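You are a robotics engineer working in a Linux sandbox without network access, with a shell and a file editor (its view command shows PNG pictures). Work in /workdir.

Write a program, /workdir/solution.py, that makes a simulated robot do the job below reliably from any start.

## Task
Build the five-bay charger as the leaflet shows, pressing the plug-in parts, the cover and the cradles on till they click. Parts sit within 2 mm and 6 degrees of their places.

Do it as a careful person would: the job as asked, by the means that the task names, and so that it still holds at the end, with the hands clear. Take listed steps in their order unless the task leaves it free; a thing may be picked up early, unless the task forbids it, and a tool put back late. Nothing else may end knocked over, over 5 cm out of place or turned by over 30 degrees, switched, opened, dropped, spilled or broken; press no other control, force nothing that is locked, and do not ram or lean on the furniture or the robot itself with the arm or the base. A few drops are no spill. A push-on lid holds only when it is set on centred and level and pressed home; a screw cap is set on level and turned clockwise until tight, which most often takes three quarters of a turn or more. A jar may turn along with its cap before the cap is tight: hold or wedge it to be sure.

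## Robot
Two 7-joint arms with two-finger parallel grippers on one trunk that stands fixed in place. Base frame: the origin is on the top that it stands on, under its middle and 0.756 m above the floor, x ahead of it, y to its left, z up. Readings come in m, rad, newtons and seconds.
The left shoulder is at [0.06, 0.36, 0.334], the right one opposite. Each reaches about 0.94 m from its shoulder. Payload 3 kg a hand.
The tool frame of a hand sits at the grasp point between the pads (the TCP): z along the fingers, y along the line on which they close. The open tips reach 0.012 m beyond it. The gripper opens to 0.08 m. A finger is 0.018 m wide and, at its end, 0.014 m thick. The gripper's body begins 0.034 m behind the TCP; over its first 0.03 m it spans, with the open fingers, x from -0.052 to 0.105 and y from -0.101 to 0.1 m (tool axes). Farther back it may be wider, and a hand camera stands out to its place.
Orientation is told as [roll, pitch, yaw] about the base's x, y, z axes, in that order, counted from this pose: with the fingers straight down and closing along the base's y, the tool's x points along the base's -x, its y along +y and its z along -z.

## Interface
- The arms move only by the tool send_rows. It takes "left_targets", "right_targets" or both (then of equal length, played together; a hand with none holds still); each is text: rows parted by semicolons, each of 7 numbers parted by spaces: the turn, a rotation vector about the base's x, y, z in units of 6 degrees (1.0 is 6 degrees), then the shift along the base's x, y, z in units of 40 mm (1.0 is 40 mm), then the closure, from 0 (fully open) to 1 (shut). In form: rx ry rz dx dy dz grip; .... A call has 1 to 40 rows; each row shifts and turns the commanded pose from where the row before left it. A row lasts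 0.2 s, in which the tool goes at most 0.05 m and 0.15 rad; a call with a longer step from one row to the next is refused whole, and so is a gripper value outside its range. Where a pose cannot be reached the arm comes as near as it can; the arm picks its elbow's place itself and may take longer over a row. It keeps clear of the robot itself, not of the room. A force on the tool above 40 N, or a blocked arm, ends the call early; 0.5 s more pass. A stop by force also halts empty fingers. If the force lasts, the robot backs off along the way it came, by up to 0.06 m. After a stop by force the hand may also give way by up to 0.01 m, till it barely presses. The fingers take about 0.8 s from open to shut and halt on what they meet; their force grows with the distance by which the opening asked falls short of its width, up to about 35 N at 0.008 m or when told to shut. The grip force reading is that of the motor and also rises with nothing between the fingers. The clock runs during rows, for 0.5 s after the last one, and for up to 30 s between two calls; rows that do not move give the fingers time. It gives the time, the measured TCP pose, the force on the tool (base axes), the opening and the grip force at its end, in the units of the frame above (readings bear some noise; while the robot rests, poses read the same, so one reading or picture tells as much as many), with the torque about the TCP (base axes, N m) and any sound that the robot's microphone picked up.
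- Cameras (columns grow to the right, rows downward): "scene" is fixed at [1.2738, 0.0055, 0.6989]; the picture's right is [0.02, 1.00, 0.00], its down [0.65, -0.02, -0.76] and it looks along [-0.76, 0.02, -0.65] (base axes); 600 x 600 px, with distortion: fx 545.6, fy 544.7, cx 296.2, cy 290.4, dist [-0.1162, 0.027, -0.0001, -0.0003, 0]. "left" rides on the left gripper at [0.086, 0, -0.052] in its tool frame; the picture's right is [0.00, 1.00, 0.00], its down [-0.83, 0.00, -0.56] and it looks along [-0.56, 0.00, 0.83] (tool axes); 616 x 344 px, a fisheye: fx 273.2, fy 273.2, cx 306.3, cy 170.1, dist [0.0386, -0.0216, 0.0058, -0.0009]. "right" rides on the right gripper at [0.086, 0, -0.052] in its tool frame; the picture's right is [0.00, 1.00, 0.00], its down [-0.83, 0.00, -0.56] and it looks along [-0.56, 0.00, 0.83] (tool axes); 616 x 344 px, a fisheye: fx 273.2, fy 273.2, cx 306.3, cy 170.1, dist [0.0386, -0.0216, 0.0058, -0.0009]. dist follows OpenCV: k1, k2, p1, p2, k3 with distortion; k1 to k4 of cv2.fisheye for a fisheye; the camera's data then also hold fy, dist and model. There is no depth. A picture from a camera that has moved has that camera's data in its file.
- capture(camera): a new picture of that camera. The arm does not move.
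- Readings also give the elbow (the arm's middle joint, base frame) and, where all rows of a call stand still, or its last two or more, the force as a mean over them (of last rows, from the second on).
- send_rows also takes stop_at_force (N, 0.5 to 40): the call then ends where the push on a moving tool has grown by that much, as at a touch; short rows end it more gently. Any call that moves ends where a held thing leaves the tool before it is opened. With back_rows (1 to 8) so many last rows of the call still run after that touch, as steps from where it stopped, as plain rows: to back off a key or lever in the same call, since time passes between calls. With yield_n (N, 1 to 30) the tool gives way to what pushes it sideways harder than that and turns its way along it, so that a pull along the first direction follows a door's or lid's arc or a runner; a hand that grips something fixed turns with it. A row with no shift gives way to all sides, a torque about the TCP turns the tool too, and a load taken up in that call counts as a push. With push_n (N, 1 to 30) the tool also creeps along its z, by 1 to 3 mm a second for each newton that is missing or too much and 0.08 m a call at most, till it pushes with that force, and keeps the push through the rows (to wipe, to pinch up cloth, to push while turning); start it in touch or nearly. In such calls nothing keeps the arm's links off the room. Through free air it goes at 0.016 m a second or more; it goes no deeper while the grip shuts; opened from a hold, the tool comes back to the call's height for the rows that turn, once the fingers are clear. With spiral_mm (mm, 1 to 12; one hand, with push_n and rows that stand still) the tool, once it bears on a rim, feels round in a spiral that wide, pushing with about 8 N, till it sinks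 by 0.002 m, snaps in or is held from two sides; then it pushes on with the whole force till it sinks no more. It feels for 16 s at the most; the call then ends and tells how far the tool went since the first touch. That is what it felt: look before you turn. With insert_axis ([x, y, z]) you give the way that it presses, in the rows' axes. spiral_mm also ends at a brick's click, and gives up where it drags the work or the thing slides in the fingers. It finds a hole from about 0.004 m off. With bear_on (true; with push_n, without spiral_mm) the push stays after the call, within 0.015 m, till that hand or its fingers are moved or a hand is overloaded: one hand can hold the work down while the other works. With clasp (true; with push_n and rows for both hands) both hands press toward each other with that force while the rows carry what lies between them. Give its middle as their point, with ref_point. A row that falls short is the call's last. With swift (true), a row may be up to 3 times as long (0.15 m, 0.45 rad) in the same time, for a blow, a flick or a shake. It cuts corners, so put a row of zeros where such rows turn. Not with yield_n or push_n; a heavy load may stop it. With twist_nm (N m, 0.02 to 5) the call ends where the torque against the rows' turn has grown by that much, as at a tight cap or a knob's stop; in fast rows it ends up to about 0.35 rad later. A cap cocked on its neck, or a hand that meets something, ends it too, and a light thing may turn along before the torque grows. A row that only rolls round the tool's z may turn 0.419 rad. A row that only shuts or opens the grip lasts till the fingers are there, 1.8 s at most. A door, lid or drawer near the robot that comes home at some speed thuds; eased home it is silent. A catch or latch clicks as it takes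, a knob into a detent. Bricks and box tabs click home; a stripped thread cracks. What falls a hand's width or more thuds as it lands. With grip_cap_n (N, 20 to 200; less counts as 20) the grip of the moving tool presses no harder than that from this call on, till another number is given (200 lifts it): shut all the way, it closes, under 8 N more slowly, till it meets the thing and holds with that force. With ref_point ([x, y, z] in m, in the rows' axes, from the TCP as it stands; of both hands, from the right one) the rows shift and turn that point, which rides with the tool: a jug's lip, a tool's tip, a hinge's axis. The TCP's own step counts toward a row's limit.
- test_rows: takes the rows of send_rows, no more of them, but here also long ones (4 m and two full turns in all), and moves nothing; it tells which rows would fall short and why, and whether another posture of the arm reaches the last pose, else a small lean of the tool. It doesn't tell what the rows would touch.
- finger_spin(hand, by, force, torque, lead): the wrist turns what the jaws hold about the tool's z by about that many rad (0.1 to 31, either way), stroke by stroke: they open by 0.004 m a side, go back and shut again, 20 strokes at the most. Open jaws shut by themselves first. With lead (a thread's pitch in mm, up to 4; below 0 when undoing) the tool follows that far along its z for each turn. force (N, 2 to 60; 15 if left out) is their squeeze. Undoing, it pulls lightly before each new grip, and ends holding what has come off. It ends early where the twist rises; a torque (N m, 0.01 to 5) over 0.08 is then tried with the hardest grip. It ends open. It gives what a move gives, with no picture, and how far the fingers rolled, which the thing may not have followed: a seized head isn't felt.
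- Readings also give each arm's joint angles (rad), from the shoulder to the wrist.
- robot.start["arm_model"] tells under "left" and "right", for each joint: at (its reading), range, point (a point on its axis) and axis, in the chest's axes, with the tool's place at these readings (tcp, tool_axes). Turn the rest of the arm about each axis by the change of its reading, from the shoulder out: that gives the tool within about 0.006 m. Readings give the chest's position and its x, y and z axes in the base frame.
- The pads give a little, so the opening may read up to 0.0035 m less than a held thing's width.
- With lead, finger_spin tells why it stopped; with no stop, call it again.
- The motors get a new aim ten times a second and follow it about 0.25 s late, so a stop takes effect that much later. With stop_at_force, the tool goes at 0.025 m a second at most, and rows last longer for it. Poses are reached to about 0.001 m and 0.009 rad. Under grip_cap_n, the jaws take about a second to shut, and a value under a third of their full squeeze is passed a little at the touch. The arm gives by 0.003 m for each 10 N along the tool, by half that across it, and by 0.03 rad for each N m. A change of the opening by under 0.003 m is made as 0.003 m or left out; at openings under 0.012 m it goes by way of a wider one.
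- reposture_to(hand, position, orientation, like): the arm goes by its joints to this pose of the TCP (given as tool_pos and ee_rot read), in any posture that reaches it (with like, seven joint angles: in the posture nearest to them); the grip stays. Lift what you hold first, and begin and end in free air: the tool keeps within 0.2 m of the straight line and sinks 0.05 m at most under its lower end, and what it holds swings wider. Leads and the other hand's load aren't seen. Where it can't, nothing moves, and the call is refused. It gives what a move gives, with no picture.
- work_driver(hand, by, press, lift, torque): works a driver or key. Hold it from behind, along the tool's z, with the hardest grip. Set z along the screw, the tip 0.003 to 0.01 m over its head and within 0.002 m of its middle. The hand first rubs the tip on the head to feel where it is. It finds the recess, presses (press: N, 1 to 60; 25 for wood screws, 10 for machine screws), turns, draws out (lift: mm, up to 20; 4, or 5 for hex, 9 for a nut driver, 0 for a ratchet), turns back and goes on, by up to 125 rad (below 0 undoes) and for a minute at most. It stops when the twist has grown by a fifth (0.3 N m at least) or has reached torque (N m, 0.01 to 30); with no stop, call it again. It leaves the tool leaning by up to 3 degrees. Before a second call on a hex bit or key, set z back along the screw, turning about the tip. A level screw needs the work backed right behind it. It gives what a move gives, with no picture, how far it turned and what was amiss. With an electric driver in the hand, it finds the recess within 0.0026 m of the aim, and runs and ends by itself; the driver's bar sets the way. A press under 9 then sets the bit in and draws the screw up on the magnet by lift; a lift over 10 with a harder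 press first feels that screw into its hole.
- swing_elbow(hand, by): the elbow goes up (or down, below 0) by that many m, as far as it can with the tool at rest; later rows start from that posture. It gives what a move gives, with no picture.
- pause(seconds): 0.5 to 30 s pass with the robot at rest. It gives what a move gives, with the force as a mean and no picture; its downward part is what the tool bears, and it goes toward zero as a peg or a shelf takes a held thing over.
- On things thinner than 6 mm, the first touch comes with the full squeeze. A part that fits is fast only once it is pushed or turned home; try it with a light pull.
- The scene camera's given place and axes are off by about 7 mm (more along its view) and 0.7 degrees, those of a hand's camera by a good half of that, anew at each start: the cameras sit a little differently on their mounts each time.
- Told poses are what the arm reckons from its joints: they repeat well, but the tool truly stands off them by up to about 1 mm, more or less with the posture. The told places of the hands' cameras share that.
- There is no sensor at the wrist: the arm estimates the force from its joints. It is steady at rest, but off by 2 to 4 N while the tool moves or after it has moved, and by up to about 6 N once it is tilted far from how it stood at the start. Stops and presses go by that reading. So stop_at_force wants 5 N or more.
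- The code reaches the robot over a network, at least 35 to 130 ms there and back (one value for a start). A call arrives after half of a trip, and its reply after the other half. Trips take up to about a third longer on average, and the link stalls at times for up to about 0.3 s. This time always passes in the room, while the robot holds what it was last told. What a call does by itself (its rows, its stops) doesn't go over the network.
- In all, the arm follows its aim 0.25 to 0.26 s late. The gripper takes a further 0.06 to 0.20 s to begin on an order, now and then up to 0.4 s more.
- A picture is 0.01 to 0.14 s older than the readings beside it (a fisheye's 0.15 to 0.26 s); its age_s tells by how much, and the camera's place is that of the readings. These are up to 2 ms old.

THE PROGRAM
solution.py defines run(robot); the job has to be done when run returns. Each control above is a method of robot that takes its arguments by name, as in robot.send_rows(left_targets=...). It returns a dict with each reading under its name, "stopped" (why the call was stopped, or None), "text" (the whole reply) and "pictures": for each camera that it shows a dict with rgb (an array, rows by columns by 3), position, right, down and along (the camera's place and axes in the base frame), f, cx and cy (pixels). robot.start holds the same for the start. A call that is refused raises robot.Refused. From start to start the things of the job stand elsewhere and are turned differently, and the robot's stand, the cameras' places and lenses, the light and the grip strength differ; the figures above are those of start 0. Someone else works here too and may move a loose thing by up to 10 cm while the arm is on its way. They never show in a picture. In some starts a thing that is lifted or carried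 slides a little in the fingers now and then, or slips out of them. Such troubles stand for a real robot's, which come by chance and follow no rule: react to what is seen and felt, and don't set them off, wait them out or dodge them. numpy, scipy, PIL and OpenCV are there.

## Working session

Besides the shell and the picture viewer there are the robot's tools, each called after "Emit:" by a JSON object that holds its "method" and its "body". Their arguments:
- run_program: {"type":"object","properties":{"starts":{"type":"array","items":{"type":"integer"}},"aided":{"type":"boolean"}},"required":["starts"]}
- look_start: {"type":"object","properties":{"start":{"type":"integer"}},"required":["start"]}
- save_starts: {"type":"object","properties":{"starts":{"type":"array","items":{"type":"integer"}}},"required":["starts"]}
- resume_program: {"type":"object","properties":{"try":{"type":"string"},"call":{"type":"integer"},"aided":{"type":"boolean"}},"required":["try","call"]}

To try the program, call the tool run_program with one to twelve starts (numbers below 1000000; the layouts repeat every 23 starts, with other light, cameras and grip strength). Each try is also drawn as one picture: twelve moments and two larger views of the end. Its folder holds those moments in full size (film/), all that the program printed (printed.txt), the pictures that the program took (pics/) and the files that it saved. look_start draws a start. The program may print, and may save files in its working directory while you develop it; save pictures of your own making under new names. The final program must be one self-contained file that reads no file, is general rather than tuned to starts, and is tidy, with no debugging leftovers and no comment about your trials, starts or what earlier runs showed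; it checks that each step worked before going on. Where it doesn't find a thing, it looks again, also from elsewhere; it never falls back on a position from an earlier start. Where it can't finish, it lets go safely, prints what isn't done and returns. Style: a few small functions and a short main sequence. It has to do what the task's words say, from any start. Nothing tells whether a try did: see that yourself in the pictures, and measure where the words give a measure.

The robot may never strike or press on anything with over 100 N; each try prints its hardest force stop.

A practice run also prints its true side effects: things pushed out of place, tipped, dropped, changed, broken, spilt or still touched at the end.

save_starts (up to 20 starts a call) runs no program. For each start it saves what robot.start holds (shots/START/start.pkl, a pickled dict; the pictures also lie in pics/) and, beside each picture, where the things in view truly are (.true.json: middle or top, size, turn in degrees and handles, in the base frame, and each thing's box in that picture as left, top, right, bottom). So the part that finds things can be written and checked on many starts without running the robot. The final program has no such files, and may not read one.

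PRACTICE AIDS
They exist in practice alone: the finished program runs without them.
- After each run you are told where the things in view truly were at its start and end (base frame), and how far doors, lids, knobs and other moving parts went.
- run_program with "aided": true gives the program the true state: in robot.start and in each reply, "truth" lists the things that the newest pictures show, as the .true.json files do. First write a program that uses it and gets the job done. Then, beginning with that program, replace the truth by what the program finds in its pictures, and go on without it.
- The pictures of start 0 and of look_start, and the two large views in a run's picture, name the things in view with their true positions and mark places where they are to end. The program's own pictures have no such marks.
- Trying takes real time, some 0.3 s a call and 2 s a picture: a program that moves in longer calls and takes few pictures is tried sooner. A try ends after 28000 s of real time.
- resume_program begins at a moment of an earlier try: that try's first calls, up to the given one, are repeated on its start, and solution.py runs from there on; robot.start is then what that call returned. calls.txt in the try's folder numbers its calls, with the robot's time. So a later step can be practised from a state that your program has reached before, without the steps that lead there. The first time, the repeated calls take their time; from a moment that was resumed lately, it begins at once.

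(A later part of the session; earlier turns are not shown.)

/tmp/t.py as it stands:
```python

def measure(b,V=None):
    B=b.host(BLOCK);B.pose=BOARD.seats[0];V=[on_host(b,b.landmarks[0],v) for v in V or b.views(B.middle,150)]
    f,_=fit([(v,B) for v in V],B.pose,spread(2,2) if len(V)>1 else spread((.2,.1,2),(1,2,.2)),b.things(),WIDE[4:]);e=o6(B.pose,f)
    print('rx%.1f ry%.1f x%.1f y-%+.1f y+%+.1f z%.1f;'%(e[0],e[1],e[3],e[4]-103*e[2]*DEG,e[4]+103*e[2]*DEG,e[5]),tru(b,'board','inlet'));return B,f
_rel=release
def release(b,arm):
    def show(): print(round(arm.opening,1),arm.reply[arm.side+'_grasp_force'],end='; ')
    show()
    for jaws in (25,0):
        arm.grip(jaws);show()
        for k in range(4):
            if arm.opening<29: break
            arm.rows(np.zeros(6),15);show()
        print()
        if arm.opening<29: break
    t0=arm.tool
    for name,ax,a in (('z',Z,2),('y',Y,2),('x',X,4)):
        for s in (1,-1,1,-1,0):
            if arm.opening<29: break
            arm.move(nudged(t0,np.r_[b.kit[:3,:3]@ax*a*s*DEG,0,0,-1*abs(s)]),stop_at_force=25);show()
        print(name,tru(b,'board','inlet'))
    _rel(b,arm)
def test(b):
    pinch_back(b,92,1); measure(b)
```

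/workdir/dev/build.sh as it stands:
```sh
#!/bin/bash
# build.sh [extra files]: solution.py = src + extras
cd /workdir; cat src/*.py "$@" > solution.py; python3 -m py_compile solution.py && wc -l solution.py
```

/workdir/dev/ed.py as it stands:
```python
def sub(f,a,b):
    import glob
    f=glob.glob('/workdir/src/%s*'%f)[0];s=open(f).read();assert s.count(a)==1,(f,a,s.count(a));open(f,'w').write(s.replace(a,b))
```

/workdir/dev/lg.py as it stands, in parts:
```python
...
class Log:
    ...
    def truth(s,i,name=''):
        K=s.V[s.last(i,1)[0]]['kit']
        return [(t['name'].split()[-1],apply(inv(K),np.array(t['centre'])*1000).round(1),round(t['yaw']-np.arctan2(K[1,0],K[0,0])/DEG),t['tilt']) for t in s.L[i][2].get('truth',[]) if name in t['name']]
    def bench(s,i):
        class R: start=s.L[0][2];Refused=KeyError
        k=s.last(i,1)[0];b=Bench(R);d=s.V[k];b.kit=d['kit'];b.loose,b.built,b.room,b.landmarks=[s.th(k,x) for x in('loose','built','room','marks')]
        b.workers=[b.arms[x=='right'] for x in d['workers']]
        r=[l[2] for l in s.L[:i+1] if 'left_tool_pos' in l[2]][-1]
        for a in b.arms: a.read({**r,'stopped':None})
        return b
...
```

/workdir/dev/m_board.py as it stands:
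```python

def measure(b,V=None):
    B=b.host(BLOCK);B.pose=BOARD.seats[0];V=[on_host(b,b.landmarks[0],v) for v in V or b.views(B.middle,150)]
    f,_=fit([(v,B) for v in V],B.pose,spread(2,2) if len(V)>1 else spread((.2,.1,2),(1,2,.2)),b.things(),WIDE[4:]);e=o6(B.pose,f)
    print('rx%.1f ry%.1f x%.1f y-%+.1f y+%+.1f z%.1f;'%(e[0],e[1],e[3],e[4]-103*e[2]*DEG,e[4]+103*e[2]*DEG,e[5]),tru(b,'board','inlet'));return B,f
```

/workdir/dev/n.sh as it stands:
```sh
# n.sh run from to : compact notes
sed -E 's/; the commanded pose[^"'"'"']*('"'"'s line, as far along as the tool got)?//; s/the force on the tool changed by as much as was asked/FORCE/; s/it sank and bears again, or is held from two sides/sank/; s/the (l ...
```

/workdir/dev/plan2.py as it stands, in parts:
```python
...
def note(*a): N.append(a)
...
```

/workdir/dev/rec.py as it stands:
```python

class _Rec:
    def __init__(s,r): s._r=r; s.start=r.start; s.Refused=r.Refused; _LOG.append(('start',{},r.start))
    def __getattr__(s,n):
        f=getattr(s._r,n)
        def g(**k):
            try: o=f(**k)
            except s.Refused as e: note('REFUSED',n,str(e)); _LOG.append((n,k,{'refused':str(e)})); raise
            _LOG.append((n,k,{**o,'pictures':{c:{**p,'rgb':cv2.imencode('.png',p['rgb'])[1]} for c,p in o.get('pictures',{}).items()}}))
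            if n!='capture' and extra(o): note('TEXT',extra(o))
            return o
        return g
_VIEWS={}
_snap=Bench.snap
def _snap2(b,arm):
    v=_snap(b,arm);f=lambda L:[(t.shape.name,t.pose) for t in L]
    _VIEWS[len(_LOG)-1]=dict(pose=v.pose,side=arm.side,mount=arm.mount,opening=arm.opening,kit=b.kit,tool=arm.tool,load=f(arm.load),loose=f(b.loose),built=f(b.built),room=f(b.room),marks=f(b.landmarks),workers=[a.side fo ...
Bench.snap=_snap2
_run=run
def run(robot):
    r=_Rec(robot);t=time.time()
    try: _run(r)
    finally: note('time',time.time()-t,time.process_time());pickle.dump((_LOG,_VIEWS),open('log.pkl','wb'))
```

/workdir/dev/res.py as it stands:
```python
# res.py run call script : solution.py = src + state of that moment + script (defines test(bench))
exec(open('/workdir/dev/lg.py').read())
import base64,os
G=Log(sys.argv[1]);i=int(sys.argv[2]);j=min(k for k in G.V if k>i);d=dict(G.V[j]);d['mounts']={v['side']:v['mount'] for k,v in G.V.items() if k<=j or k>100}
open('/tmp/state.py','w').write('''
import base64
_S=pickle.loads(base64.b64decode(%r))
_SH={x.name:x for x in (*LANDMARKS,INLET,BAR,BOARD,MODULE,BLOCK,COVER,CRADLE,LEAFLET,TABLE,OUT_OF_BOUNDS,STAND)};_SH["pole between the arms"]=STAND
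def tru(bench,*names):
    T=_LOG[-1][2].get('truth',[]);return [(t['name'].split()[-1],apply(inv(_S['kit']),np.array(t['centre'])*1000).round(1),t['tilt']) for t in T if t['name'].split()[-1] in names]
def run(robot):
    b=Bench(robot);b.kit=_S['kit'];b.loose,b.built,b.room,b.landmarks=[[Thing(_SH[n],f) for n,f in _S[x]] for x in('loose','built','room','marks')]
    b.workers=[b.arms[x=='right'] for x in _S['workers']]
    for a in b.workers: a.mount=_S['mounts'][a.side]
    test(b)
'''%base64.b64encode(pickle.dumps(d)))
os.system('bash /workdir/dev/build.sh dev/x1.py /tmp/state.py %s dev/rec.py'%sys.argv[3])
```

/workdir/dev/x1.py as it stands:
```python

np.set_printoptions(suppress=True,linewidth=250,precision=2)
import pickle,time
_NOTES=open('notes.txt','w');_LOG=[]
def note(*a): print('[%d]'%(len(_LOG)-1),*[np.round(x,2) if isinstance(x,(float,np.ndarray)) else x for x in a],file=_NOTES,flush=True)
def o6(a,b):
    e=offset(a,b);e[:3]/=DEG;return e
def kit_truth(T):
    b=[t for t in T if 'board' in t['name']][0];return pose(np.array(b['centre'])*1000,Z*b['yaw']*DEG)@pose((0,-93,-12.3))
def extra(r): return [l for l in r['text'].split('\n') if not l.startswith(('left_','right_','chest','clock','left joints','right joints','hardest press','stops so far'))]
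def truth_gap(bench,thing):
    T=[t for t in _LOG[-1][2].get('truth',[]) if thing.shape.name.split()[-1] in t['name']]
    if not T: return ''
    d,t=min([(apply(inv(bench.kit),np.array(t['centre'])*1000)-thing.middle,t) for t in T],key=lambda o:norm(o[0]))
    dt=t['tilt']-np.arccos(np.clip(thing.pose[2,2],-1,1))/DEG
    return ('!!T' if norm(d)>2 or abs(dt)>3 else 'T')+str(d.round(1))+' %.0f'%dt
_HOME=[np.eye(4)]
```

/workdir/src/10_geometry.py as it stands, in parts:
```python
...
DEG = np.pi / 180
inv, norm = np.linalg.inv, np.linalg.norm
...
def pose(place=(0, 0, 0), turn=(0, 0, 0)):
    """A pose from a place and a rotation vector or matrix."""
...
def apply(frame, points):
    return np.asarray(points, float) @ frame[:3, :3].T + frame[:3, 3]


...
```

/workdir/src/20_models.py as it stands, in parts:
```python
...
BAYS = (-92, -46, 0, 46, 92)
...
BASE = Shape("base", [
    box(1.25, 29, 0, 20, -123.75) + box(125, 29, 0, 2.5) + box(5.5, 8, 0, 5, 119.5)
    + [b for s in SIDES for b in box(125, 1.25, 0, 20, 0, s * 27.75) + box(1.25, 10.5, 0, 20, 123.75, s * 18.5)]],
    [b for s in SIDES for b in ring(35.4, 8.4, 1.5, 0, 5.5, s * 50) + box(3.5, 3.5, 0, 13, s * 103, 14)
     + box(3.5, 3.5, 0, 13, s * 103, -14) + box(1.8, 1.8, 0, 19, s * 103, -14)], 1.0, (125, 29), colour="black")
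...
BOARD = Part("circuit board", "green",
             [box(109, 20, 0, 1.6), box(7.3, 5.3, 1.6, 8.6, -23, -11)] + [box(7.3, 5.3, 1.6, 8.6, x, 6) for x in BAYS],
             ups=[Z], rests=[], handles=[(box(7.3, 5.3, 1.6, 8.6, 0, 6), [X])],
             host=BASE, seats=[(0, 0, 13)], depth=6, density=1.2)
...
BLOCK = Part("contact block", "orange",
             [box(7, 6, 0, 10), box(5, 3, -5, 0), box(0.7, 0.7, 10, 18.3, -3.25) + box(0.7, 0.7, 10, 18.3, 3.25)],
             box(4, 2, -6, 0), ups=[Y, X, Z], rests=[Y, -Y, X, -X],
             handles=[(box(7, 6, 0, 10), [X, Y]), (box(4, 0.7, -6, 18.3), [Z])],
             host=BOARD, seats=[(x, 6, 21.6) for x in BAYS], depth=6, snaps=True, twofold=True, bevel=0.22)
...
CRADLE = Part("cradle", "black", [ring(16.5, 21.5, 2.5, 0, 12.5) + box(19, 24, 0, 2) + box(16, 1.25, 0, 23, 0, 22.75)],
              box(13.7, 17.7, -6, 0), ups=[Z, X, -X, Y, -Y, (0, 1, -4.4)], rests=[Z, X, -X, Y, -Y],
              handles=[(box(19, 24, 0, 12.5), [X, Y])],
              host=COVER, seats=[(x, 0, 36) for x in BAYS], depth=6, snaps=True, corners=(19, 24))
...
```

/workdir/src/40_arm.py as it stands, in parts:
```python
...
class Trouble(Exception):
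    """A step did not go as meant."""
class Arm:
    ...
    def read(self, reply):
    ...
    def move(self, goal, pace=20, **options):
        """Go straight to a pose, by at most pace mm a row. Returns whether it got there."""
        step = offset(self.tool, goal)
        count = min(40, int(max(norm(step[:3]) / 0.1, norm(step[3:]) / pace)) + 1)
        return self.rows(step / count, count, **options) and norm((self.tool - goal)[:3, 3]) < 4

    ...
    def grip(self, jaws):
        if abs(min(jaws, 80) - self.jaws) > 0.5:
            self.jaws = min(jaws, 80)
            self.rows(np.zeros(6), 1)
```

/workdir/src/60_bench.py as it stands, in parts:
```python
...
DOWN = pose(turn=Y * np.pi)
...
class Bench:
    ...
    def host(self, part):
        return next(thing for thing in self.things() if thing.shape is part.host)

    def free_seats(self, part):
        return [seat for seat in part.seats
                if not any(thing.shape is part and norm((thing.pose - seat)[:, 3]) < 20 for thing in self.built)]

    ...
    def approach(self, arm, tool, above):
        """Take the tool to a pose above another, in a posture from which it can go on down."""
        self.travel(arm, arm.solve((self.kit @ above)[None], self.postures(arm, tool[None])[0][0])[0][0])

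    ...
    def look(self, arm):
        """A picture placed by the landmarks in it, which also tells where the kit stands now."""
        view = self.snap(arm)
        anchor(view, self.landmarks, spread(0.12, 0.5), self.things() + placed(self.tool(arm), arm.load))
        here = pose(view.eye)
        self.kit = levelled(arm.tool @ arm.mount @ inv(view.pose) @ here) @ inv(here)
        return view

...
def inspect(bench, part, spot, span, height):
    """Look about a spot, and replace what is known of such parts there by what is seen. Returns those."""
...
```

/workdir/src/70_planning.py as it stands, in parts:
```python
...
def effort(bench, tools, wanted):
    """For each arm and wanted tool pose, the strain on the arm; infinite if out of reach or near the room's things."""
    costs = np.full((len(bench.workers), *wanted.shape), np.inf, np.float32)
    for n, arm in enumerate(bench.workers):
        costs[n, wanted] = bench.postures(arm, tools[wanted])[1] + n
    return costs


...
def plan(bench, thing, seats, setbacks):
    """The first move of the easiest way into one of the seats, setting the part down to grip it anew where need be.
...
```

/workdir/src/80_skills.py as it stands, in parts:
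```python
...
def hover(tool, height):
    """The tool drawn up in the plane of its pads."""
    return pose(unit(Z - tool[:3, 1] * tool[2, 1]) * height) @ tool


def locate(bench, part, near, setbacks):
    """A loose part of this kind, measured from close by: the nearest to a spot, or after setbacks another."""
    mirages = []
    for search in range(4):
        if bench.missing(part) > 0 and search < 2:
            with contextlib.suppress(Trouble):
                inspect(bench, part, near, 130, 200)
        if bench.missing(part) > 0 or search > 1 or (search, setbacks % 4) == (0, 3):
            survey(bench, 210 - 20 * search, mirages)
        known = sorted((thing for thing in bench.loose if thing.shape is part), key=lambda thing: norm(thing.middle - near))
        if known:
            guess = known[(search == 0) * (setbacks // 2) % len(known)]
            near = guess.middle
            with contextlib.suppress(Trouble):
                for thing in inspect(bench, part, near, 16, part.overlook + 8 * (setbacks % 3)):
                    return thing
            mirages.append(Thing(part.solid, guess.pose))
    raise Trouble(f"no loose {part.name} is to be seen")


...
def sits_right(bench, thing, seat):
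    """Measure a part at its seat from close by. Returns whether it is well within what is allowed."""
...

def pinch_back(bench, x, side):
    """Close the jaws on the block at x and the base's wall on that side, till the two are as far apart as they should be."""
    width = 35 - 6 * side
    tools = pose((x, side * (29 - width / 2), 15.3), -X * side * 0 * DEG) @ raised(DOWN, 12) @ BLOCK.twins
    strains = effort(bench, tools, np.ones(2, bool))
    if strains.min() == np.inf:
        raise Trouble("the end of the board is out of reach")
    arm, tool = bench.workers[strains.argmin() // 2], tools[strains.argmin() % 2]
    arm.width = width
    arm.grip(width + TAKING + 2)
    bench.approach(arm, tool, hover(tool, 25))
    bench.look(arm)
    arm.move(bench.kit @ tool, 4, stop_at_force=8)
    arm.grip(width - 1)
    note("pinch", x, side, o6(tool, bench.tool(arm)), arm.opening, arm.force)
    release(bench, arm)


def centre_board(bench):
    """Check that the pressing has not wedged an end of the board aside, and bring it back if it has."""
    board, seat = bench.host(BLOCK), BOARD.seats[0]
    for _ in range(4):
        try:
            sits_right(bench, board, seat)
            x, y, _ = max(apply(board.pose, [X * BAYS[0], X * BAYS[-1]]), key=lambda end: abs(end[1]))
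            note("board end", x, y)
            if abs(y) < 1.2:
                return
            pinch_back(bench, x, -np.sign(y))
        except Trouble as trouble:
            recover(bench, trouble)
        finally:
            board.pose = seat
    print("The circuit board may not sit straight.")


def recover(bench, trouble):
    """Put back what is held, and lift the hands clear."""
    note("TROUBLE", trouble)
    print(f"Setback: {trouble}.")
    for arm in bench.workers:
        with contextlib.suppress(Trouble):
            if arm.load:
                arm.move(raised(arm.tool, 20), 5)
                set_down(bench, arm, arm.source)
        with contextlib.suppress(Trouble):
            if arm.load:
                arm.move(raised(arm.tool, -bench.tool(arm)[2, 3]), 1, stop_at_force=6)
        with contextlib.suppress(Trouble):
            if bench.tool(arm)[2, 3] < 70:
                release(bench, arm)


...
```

Emit:
{"method": "resume_program", "body": {"try": "016_start1", "call": 576, "aided": true}}

```text
start 1: the program ran to its end; ended at 1047 s after 41 calls; force stops 0; side effects: none; picture: runs/024_start1/film.png
truly, at the start (base frame, m): power inlet middle [0.489, 0.076, 0.009], turned 60.0 degrees; ballast bar middle [0.366, 0.093, 0.007], turned 146.0 degrees; ballast bar middle [0.715, 0.38, 0.007], turned 107.0 degrees; charger circuit board middle [0.587, 0.172, 0.014], turned 33.0 degrees; contact block middle [0.838, 0.12, -0.001], turned 80.0 degrees; contact block middle [0.867, 0.163, 0.008], turned 57.0 degrees; contact block middle [0.822, 0.384, 0.008], turned -46.0 degrees; contact block middle [0.711, 0.266, 0.008], turned 85.0 degrees; contact block middle [0.844, 0.253, 0.008], turned -112.0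 degrees; controller module middle [0.865, 0.338, 0.009], turned 51.0 degrees; charger cover middle [0.532, 0.235, 0.016], turned 33.0 degrees; charger cradle middle [0.556, -0.043, 0.017], turned -68.0 degrees; charger cradle middle [0.443, -0.061, 0.017], turned 33.0 degrees; charger cradle middle [0.384, -0.172, 0.011], turned 100.0 degrees; charger cradle middle [0.457, 0.041, 0.017], turned 33.0 degrees; charger cradle middle [0.278, 0.036, 0.017], turned 1.0 degrees
truly, at the end (base frame, m): power inlet middle [0.737, 0.161, 0.014], turned 34.0 degrees; charger circuit board middle [0.638, 0.094, 0.02], turned 33.0 degrees; contact block middle [0.712, 0.149, 0.03], turned 33.0 degrees; contact block middle [0.673, 0.124, 0.031], turned 33.0 degrees; contact block middle [0.596, 0.074, 0.032], turned 33.0 degrees; contact block middle [0.557, 0.049, 0.032], turned -147.0 degrees; contact block middle [0.635, 0.099, 0.031], turned 33.0 degrees; controller module middle [0.624, 0.072, 0.026], turned 34.0 degrees; charger cover middle [0.532, 0.235, 0.016], turned 33.0 degrees; charger cradle middle [0.556, -0.043, 0.017], turned -68.0 degrees; charger cradle middle [0.443, -0.061, 0.017], turned 33.0 degrees; charger cradle middle [0.384, -0.172, 0.011], turned 99.0 degrees; charger cradle middle [0.457, 0.041, 0.017], turned 33.0 degrees; charger cradle middle [0.278, 0.036, 0.017], turned 1.0 degrees; charger base middle [0.637, 0.095, 0.012], turned 33.0 degrees; charger kit pallet middle [0.597, 0.157, 0.002], turned 33.0 degrees
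31.2 8.6; 31.2 16.0; 31.2 16.2; 31.2 16.5; 31.2 16.9; 31.2 15.8; 
30.8 27.4; 30.8 26.9; 30.8 27.1; 30.8 27.1; 30.8 27.0; 
30.8 27.2; 30.4 26.7; 30.4 26.6; 30.4 26.5; 30.4 26.3; z [('inlet', array([120.8,   0.6,  12.2]), 1), ('board', array([ 0.5, -0.7, 17.2]), 0)]
30.4 26.9; 30.4 26.5; 30.4 26.7; 30.4 26.6; 30.4 26.5; y [('inlet', array([120. ,   1.1,  11.2]), 0), ('board', array([ 0.5, -0.7, 17.2]), 0)]
30.8 27.0; 30.0 25.5; 30.0 25.4; 30.0 24.2; 29.6 24.9; x [('inlet', array([120.8,   0.6,  11.2]), 0), ('board', array([ 0.5, -0.7, 17.2]), 1)]
rx1.9 ry0.5 x0.1 y-+0.5 y+-2.0 z0.7; [('inlet', array([120. ,   1.1,  11.2]), 0), ('board', array([ 0.5, -0.7, 17.2]), 1)]
```

```bash
cd /workdir; cat dev/m_board.py > /tmp/t.py; cat >> /tmp/t.py <<'E'
_rel=release
def release(b,arm):
    def show(): print(round(arm.opening,1),round(norm(arm.force)),end='; ')
    arm.grip(0);show()
    t0=arm.tool;c=apply(b.kit,(92,-14,14))
    for s in (1,-1)*10:
        if arm.opening<28.5: break
        arm.move(pose(c,b.kit[:3,0]*4*s*DEG)@pose(-c)@t0,stop_at_force=25);show()
    arm.move(t0);show()
    print(tru(b,'board','inlet'))
    _rel(b,arm)
def test(b):
    pinch_back(b,92,1); measure(b)
E
python3 dev/res.py 016_start1 576 /tmp/t.py
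```

```text
1499 solution.py
```

Emit:
{"method": "resume_program", "body": {"try": "016_start1", "call": 576, "aided": true}}

```text
start 1: the program ran to its end; ended at 1016 s after 33 calls; force stops 0; side effects: none; picture: runs/025_start1/film.png
truly, at the start (base frame, m): power inlet middle [0.489, 0.076, 0.009], turned 60.0 degrees; ballast bar middle [0.366, 0.093, 0.007], turned 146.0 degrees; ballast bar middle [0.715, 0.38, 0.007], turned 107.0 degrees; charger circuit board middle [0.587, 0.172, 0.014], turned 33.0 degrees; contact block middle [0.838, 0.12, -0.001], turned 80.0 degrees; contact block middle [0.867, 0.163, 0.008], turned 57.0 degrees; contact block middle [0.822, 0.384, 0.008], turned -46.0 degrees; contact block middle [0.711, 0.266, 0.008], turned 85.0 degrees; contact block middle [0.844, 0.253, 0.008], turned -112.0 degrees; controller module middle [0.865, 0.338, 0.009], turned 51.0 degrees; charger cover middle [0.532, 0.235, 0.016], turned 33.0 degrees; charger cradle middle [0.556, -0.043, 0.017], turned -68.0 degrees; charger cradle middle [0.443, -0.061, 0.017], turned 33.0 degrees; charger cradle middle [0.384, -0.172, 0.011], turned 100.0 degrees; charger cradle middle [0.457, 0.041, 0.017], turned 33.0 degrees; charger cradle middle [0.278, 0.036, 0.017], turned 1.0 degrees
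truly, at the end (base frame, m): power inlet middle [0.739, 0.159, 0.014], turned 33.0 degrees; charger circuit board middle [0.638, 0.094, 0.02], turned 33.0 degrees; contact block middle [0.711, 0.149, 0.031], turned 33.0 degrees; contact block middle [0.673, 0.124, 0.031], turned 34.0 degrees; contact block middle [0.596, 0.073, 0.031], turned 34.0 degrees; contact block middle [0.558, 0.048, 0.031], turned -146.0 degrees; contact block middle [0.635, 0.099, 0.031], turned 34.0 degrees; controller module middle [0.625, 0.072, 0.026], turned 35.0 degrees; charger cover middle [0.532, 0.235, 0.016], turned 33.0 degrees; charger cradle middle [0.556, -0.043, 0.017], turned -68.0 degrees; charger cradle middle [0.443, -0.061, 0.017], turned 33.0 degrees; charger cradle middle [0.384, -0.172, 0.011], turned 99.0 degrees; charger cradle middle [0.457, 0.041, 0.017], turned 33.0 degrees; charger cradle middle [0.278, 0.036, 0.017], turned 1.0 degrees; charger base middle [0.638, 0.093, 0.012], turned 33.0 degrees; charger kit pallet middle [0.597, 0.157, 0.002], turned 33.0 degrees
30.8 2; 30.8 2; 30.8 8; 30.8 5; 30.8 11; 30.4 7; 30.0 11; 30.0 9; 30.0 12; 30.0 8; 29.6 14; 29.6 11; 29.6 14; 29.6 12; 29.3 15; 27.0 14; 27.0 11; [('inlet', array([120.6,  -1.7,  11.2]), 0), ('board', array([ 0.5, -0.7, 17.2]), 0)]
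rx0.4 ry-0.1 x0.5 y--0.4 y++0.2 z-0.1; [('inlet', array([120.6,  -1.7,  11.2]), 0), ('board', array([ 0.5, -0.7, 17.2]), 0)]
```

```bash
cd /workdir; python3 - <<'E'
s=open('/workdir/src/80_skills.py').read()
a=s.index('def pinch_back');b=s.index('def centre_board')
s=s[:a]+'''def pinch_back(bench, x, side):
    """Pinch the block at x towards the base's wall on that side, rocking it till the two are as near as they should be."""
    width, roll = (29, 0) if side > 0 else (41, 5.5 * DEG)  # rolled where a finger has to pass over the other wall
    tools = pose((x, side * 29, 15.3), X * roll) @ pose((0, -side * width / 2, 12)) @ DOWN @ BLOCK.twins
    strains = effort(bench, tools, np.ones(2, bool))
    if strains.min() == np.inf:
        raise Trouble("the end of the board is out of reach")
    arm, tool = bench.workers[strains.argmin() // 2], tools[strains.argmin() % 2]
    arm.width = width
    arm.grip(width + 10)
    bench.approach(arm, tool, hover(tool, 30))
    bench.look(arm)
    arm.move(bench.kit @ tool, 4, stop_at_force=8)
    arm.grip(0)
    middle, pin = arm.tool, bench.kit @ pose((x, -14, 14))
    for rock in (4 * DEG, -4 * DEG) * 15:
        note("pinch", x, side, o6(tool, bench.tool(arm)), arm.opening, arm.force)
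        if arm.opening < width - 0.7:
            break
        arm.move(pin @ pose(turn=X * rock) @ inv(pin) @ middle, stop_at_force=25)
    release(bench, arm)


'''+s[b:]
open('/workdir/src/80_skills.py','w').write(s)
E
cat dev/m_board.py > /tmp/t.py; cat >> /tmp/t.py <<'E'
def test(b):
    centre_board(b); measure(b)
E
python3 dev/res.py 016_start17 598 /tmp/t.py
```

```text
1493 solution.py
```

Emit:
{"method": "resume_program", "body": {"try": "016_start17", "call": 598, "aided": true}}

```text
start 17: the program ran to its end; ended at 1105 s after 30 calls; force stops 0; side effects: none; picture: runs/026_start17/film.png
truly, at the start (base frame, m): power inlet middle [0.309, -0.255, 0.007], turned 29.0 degrees; ballast bar middle [0.306, -0.012, 0.005], turned -146.0 degrees; ballast bar middle [0.687, 0.12, 0.005], turned -86.0 degrees; charger circuit board middle [0.492, -0.037, 0.012], turned 14.0 degrees; contact block middle [0.669, -0.152, 0.006], turned -139.0 degrees; contact block middle [0.731, 0.032, 0.006], turned 55.0 degrees; contact block middle [0.863, 0.041, -0.003], turned -13.0 degrees; contact block middle [0.68, -0.014, 0.006], turned -166.0 degrees; contact block middle [0.649, -0.046, 0.006], turned -30.0 degrees; controller module middle [0.807, 0.097, 0.007], turned 130.0 degrees; charger cover middle [0.471, 0.045, 0.013], turned 14.0 degrees; charger cradle middle [0.345, -0.193, 0.014], turned 14.0 degrees; charger cradle middle [0.276, -0.182, 0.014], turned -111.0 degrees; charger cradle middle [0.213, -0.226, 0.014], turned 14.0 degrees; charger cradle middle [0.607, -0.19, 0.012], turned 142.0 degrees; charger cradle middle [0.171, -0.076, 0.014], turned -114.0 degrees
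truly, at the end (base frame, m): power inlet middle [0.632, -0.099, 0.012], turned 14.0 degrees; charger circuit board middle [0.516, -0.128, 0.017], turned 14.0 degrees; contact block middle [0.604, -0.1, 0.028], turned -166.0 degrees; contact block middle [0.514, -0.122, 0.028], turned 14.0 degrees; contact block middle [0.47, -0.133, 0.028], turned -166.0 degrees; contact block middle [0.559, -0.111, 0.028], turned -166.0 degrees; contact block middle [0.425, -0.144, 0.028], turned -166.0 degrees; controller module middle [0.496, -0.144, 0.023], turned 13.0 degrees; charger cover middle [0.471, 0.045, 0.013], turned 14.0 degrees; charger cradle middle [0.345, -0.193, 0.014], turned 14.0 degrees; charger cradle middle [0.277, -0.182, 0.014], turned -111.0 degrees; charger cradle middle [0.213, -0.226, 0.014], turned 14.0 degrees; charger cradle middle [0.607, -0.19, 0.012], turned 141.0 degrees; charger cradle middle [0.171, -0.076, 0.014], turned -114.0 degrees; charger base middle [0.515, -0.128, 0.01], turned 14.0 degrees; charger kit pallet middle [0.496, -0.054, -0.001], turned 14.0 degrees
rx1.9 ry0.0 x0.4 y--0.5 y+-0.5 z0.5; [('inlet', array([120.6,  -1.4,  12. ]), 0), ('board', array([ 1. , -1.2, 17. ]), 0)]
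```

```bash
cd /workdir; bash dev/n.sh 026_start17 0 200 120 | head -50
```

```text
[6] SEATED board [1.6 .25 .55 .62 .33 .22] .63
[6] board end 92.6 1.34
[14] pinch 92.6 -1.0 [.69 -.29 .17 .61 11.76 5.02] 11.4 [-4 19 9.7]
[24] SEATED board [1.04 .01 -.02 .55 -.61 .4] .7
[24] board end 92.54 -.57
[30] time 36.45 3.97
```

```bash
cd /workdir; python3 - <<'E'
exec(open('/workdir/dev/lg.py').read())
for r,I in (('026_start17',range(11,18)),):
    L=Log(r)
    for i in I:
        n,k,o=L.L[i];b=L.bench(i);a=min(b.arms,key=lambda a:a.tool[2,3]);print(i,n,a.side,a.opening,b.tool(a)[:3,3].round(1),b.tool(a)[:3,2].round(2),a.force,o.get('stopped'),L.truth(i,'inlet'),L.truth(i,'board'))
E
```

```text
11 reposture_to right 51.2 [ 92.2 -12.5  59.8] [ 0.   0.1 -1. ] [ 2.   0.  -0.8] None [('inlet', array([121.5,   0.1,  12.2]), 0, 0)] [('board', array([ 1. ,  0.4, 17.2]), 0, 2)]
12 capture right 51.2 [ 92.4 -12.5  59.4] [ 0.   0.1 -1. ] [ 2.   0.  -0.8] None [('inlet', array([121.8,  -0. ,  11.8]), 0, 0)] [('board', array([ 1.2,  0.3, 16.8]), 0, 2)]
13 send_rows right 51.2 [ 93.3 -10.   28.7] [ 0.   0.1 -1. ] [ 1.4 -0.7  1.3] None [('inlet', array([121.8,  -0. ,  11.8]), 0, 0)] [('board', array([ 1.2,  0.3, 16.8]), 0, 2)]
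14 send_rows right 11.4 [93.7  2.  34. ] [ 0.    0.11 -0.99] [-4.  19.   9.7] None [('inlet', array([121.5,  -1. ,  11.8]), 0, 1)] [('board', array([ 1.7, -1.8, 19.8]), 0, 9)]
15 send_rows right 45.1 [93.8  2.9 35. ] [ 0.    0.11 -0.99] [0.3 2.3 2.9] None [('inlet', array([121.5,  -1. ,  11.8]), 0, 0)] [('board', array([ 1.9, -0.9, 16.8]), 0, 0)]
16 send_rows right 45.400000000000006 [ 93.2 -13.2  63.4] [ 0.   0.1 -1. ] [ 1.5 -0.4  0.1] None [('inlet', array([121.5,  -1. ,  11.8]), 0, 0)] [('board', array([ 1.9, -0.9, 16.8]), 0, 0)]
17 reposture_to right 45.400000000000006 [101.2 -27.1 383.9] [ 0.    0.06 -1.  ] [1.6 0.4 0.2] None [('inlet', array([121.5,  -1. ,  11.8]), 0, 0)] [('board', array([ 1.9, -0.9, 16.8]), 0, 0)]
```

```bash
cd /workdir; python3 - <<'E'
s=open('/workdir/src/80_skills.py').read()
a=s.index('def pinch_back');b=s.index('def recover')
s=s[:a]+'''def pinch_back(bench, x):
    """Pinch the block at x towards the base's back wall, rocking it till the two are as near as they should be."""
    tools = pose((x, BASE.high[1] / 2, 27.3)) @ DOWN @ BLOCK.twins
    strains = effort(bench, tools, np.ones(2, bool))
    if strains.min() == np.inf:
        raise Trouble("the end of the circuit board is out of reach")
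    arm, tool = bench.workers[strains.argmin() // 2], tools[strains.argmin() % 2]
    arm.width = BASE.high[1]
    arm.grip(arm.width + 12)
    bench.approach(arm, tool, hover(tool, 30))
    bench.look(arm)
    arm.move(bench.kit @ tool, 4, stop_at_force=8)
    arm.grip(arm.width - 8)
    middle, pin = arm.tool, bench.kit @ pose((x, -14, 14))
    for rock in (4 * DEG, -4 * DEG) * 15:
        note("pinch", x, o6(tool, bench.tool(arm)), arm.opening, arm.force)
        if arm.opening < arm.width - 0.7:
            break
        arm.move(pin @ pose(turn=X * rock) @ inv(pin) @ middle, stop_at_force=25)
    release(bench, arm)


def centre_board(bench):
    """Check that pressing has not wedged an end of the board forward, where its block would miss the cradle."""
    board, seat = bench.host(BLOCK), BOARD.seats[0]
    for _ in range(4):
        try:
            sits_right(bench, board, seat)
            x, y, _ = min(apply(board.pose, [X * BAYS[0], X * BAYS[-1]]), key=lambda end: end[1])
            note("board end", x, y)
            if y > -1.3:
                return
            pinch_back(bench, x)
        except Trouble as trouble:
            recover(bench, trouble)
        finally:
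            board.pose = seat
    print("The circuit board may not sit straight.")


'''+s[b:]
open('/workdir/src/80_skills.py','w').write(s)
exec(open('/workdir/dev/ed.py').read())
sub('80','''                for thing in inspect(bench, part, near, 16, part.overlook + 8 * (setbacks % 3)):
                    return thing
''','''                if found := inspect(bench, part, near, 16, part.overlook + 8 * (setbacks % 3)):
                    return found[0]
''')
E
cat dev/plan2.py; cat > dev/q1.py <<'E'
exec(open('/workdir/dev/lg.py').read())
import time
def note(*a): print(*a)
for run,i,part,near in (('016_start3',695,CRADLE,(-316,-65,14)),('016_start9',398,BLOCK,(258,-86,0))):
    L=Log(run);b=L.bench(min(k for k in L.V if k>i));t=min((t for t in b.loose if t.shape is part),key=lambda t:norm(t.middle-near))
    t0=time.time();plan(b,t,[s@w for s in b.free_seats(part) for w in part.twins],0);print(time.time()-t0)
E
python3 dev/q1.py
```

```text
# plans for all layouts from truth (level poses only), leaflet at its nearest
exec(open('/workdir/dev/dv.py').read());I=np.eye(4)
PARTS=(INLET,BAR,BOARD,MODULE,BLOCK,COVER,CRADLE);N=[]
def note(*a): N.append(a)
_st=stations
def stations(*a):
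    global FR
    FR=_st(*a);return FR
for s in map(int,sys.argv[1:]):
    F=Fake(s);b=Bench(F);T=truth_of(s);b.kit=K=kit_truth(T);b.workers=sorted(b.arms,key=lambda a:norm(a.pivots[0]-b.kit[:3,3]))
    p=F.start['pictures']['scene'];k=find_kit(View(p,told_pose(p)))[1];sc,lf=find_leaflet(View(p,inv(k)@told_pose(p)))
    b.room=[lf,Thing(TABLE,I),Thing(OUT_OF_BOUNDS,I),Thing(STAND,inv(b.kit))]
    for t in T:
        p=NAMES[t['name'].split()[-1]];c=apply(inv(K),np.array(t['centre'])*1000);f=lying(p,Z if t['tilt']<45 else Y if t['tilt']<135 else -Z,t['yaw']*DEG-np.arctan2(K[1,0],K[0,0]))
        if p.radius<100: c[2]=max(c[2],(0 if c[2]-(p.high-p.low).min()/2>-4 else -9)-apply(f,p.hull)[:,2].min())
        b.loose.append(Thing(p,pose(c)@f))
    if s in SETS: b.loose=[Thing([p for p in PARTS if p.name==n][0],f) for n,f in pickle.load(open(f'/workdir/dev/found{s}.pkl','rb'))]
    t=time.time();print('==',s,b.workers[0].side,end='')
    for part in PARTS:
        if part not in (MODULE,BLOCK,COVER):
            if part is not CRADLE: b.loose=[t for t in b.loose if t.shape is not part];b.built+=[Thing(part,x) for x in part.seats]
            continue
        print(' ',part.name[-6:],end=' ')
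        for th in sorted([t for t in b.loose if t.shape is part],key=lambda t:norm(t.middle)):
            o=''
            for k in range(6):
                try: m=plan(b,th,[x@w for x in b.free_seats(part) for w in part.twins],0);a,goal=m.arm,m.goal;seat=min(part.seats,key=lambda x:norm(goal[:3,3]-x[:3,3]))
                except Trouble as e: o+='FAIL%s'%th.middle.round();seat=b.free_seats(part)[0];break
                n=N[-1];o+=('%.0f'%n[1] if k==0 else '')+a.side[0]+('T%d'%n[6] if n[6] else '');th.pose=goal
                if norm(goal[:3,3]-seat[:3,3])<1: break
                th.pose=min(FR[0],key=lambda f:norm(offset(f,goal)*(9,9,9,1,1,1)));o+='N'*int(th.pose[2,3]==8)
            print(o+('w%d'%m.width if part is COVER else ''),end=' ');th.pose=seat;b.loose.remove(th);b.built.append(th)
    print(' %.0fs'%(time.time()-t),flush=True)
plan 10.472856595742396 right 38.0 [ 0.  0. -8.] twist 0 tilt [50, 50, 50] [-160.  180.    6.] [0. 0. 1.]
6.024570465087891
plan 17.50056999849755 left 12.0 [  9.   0. -16.] twist 0 tilt [50, 40, 30] [179.48  45.     8.95] [0.17 0.   0.98]
10.850568056106567
```

```bash
cd /workdir; bash dev/build.sh dev/x1.py dev/rec.py; df -h /workdir | tail -1
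```

```text
1474 solution.py
/dev/vda        252G  5.8G   76G   8% /
```

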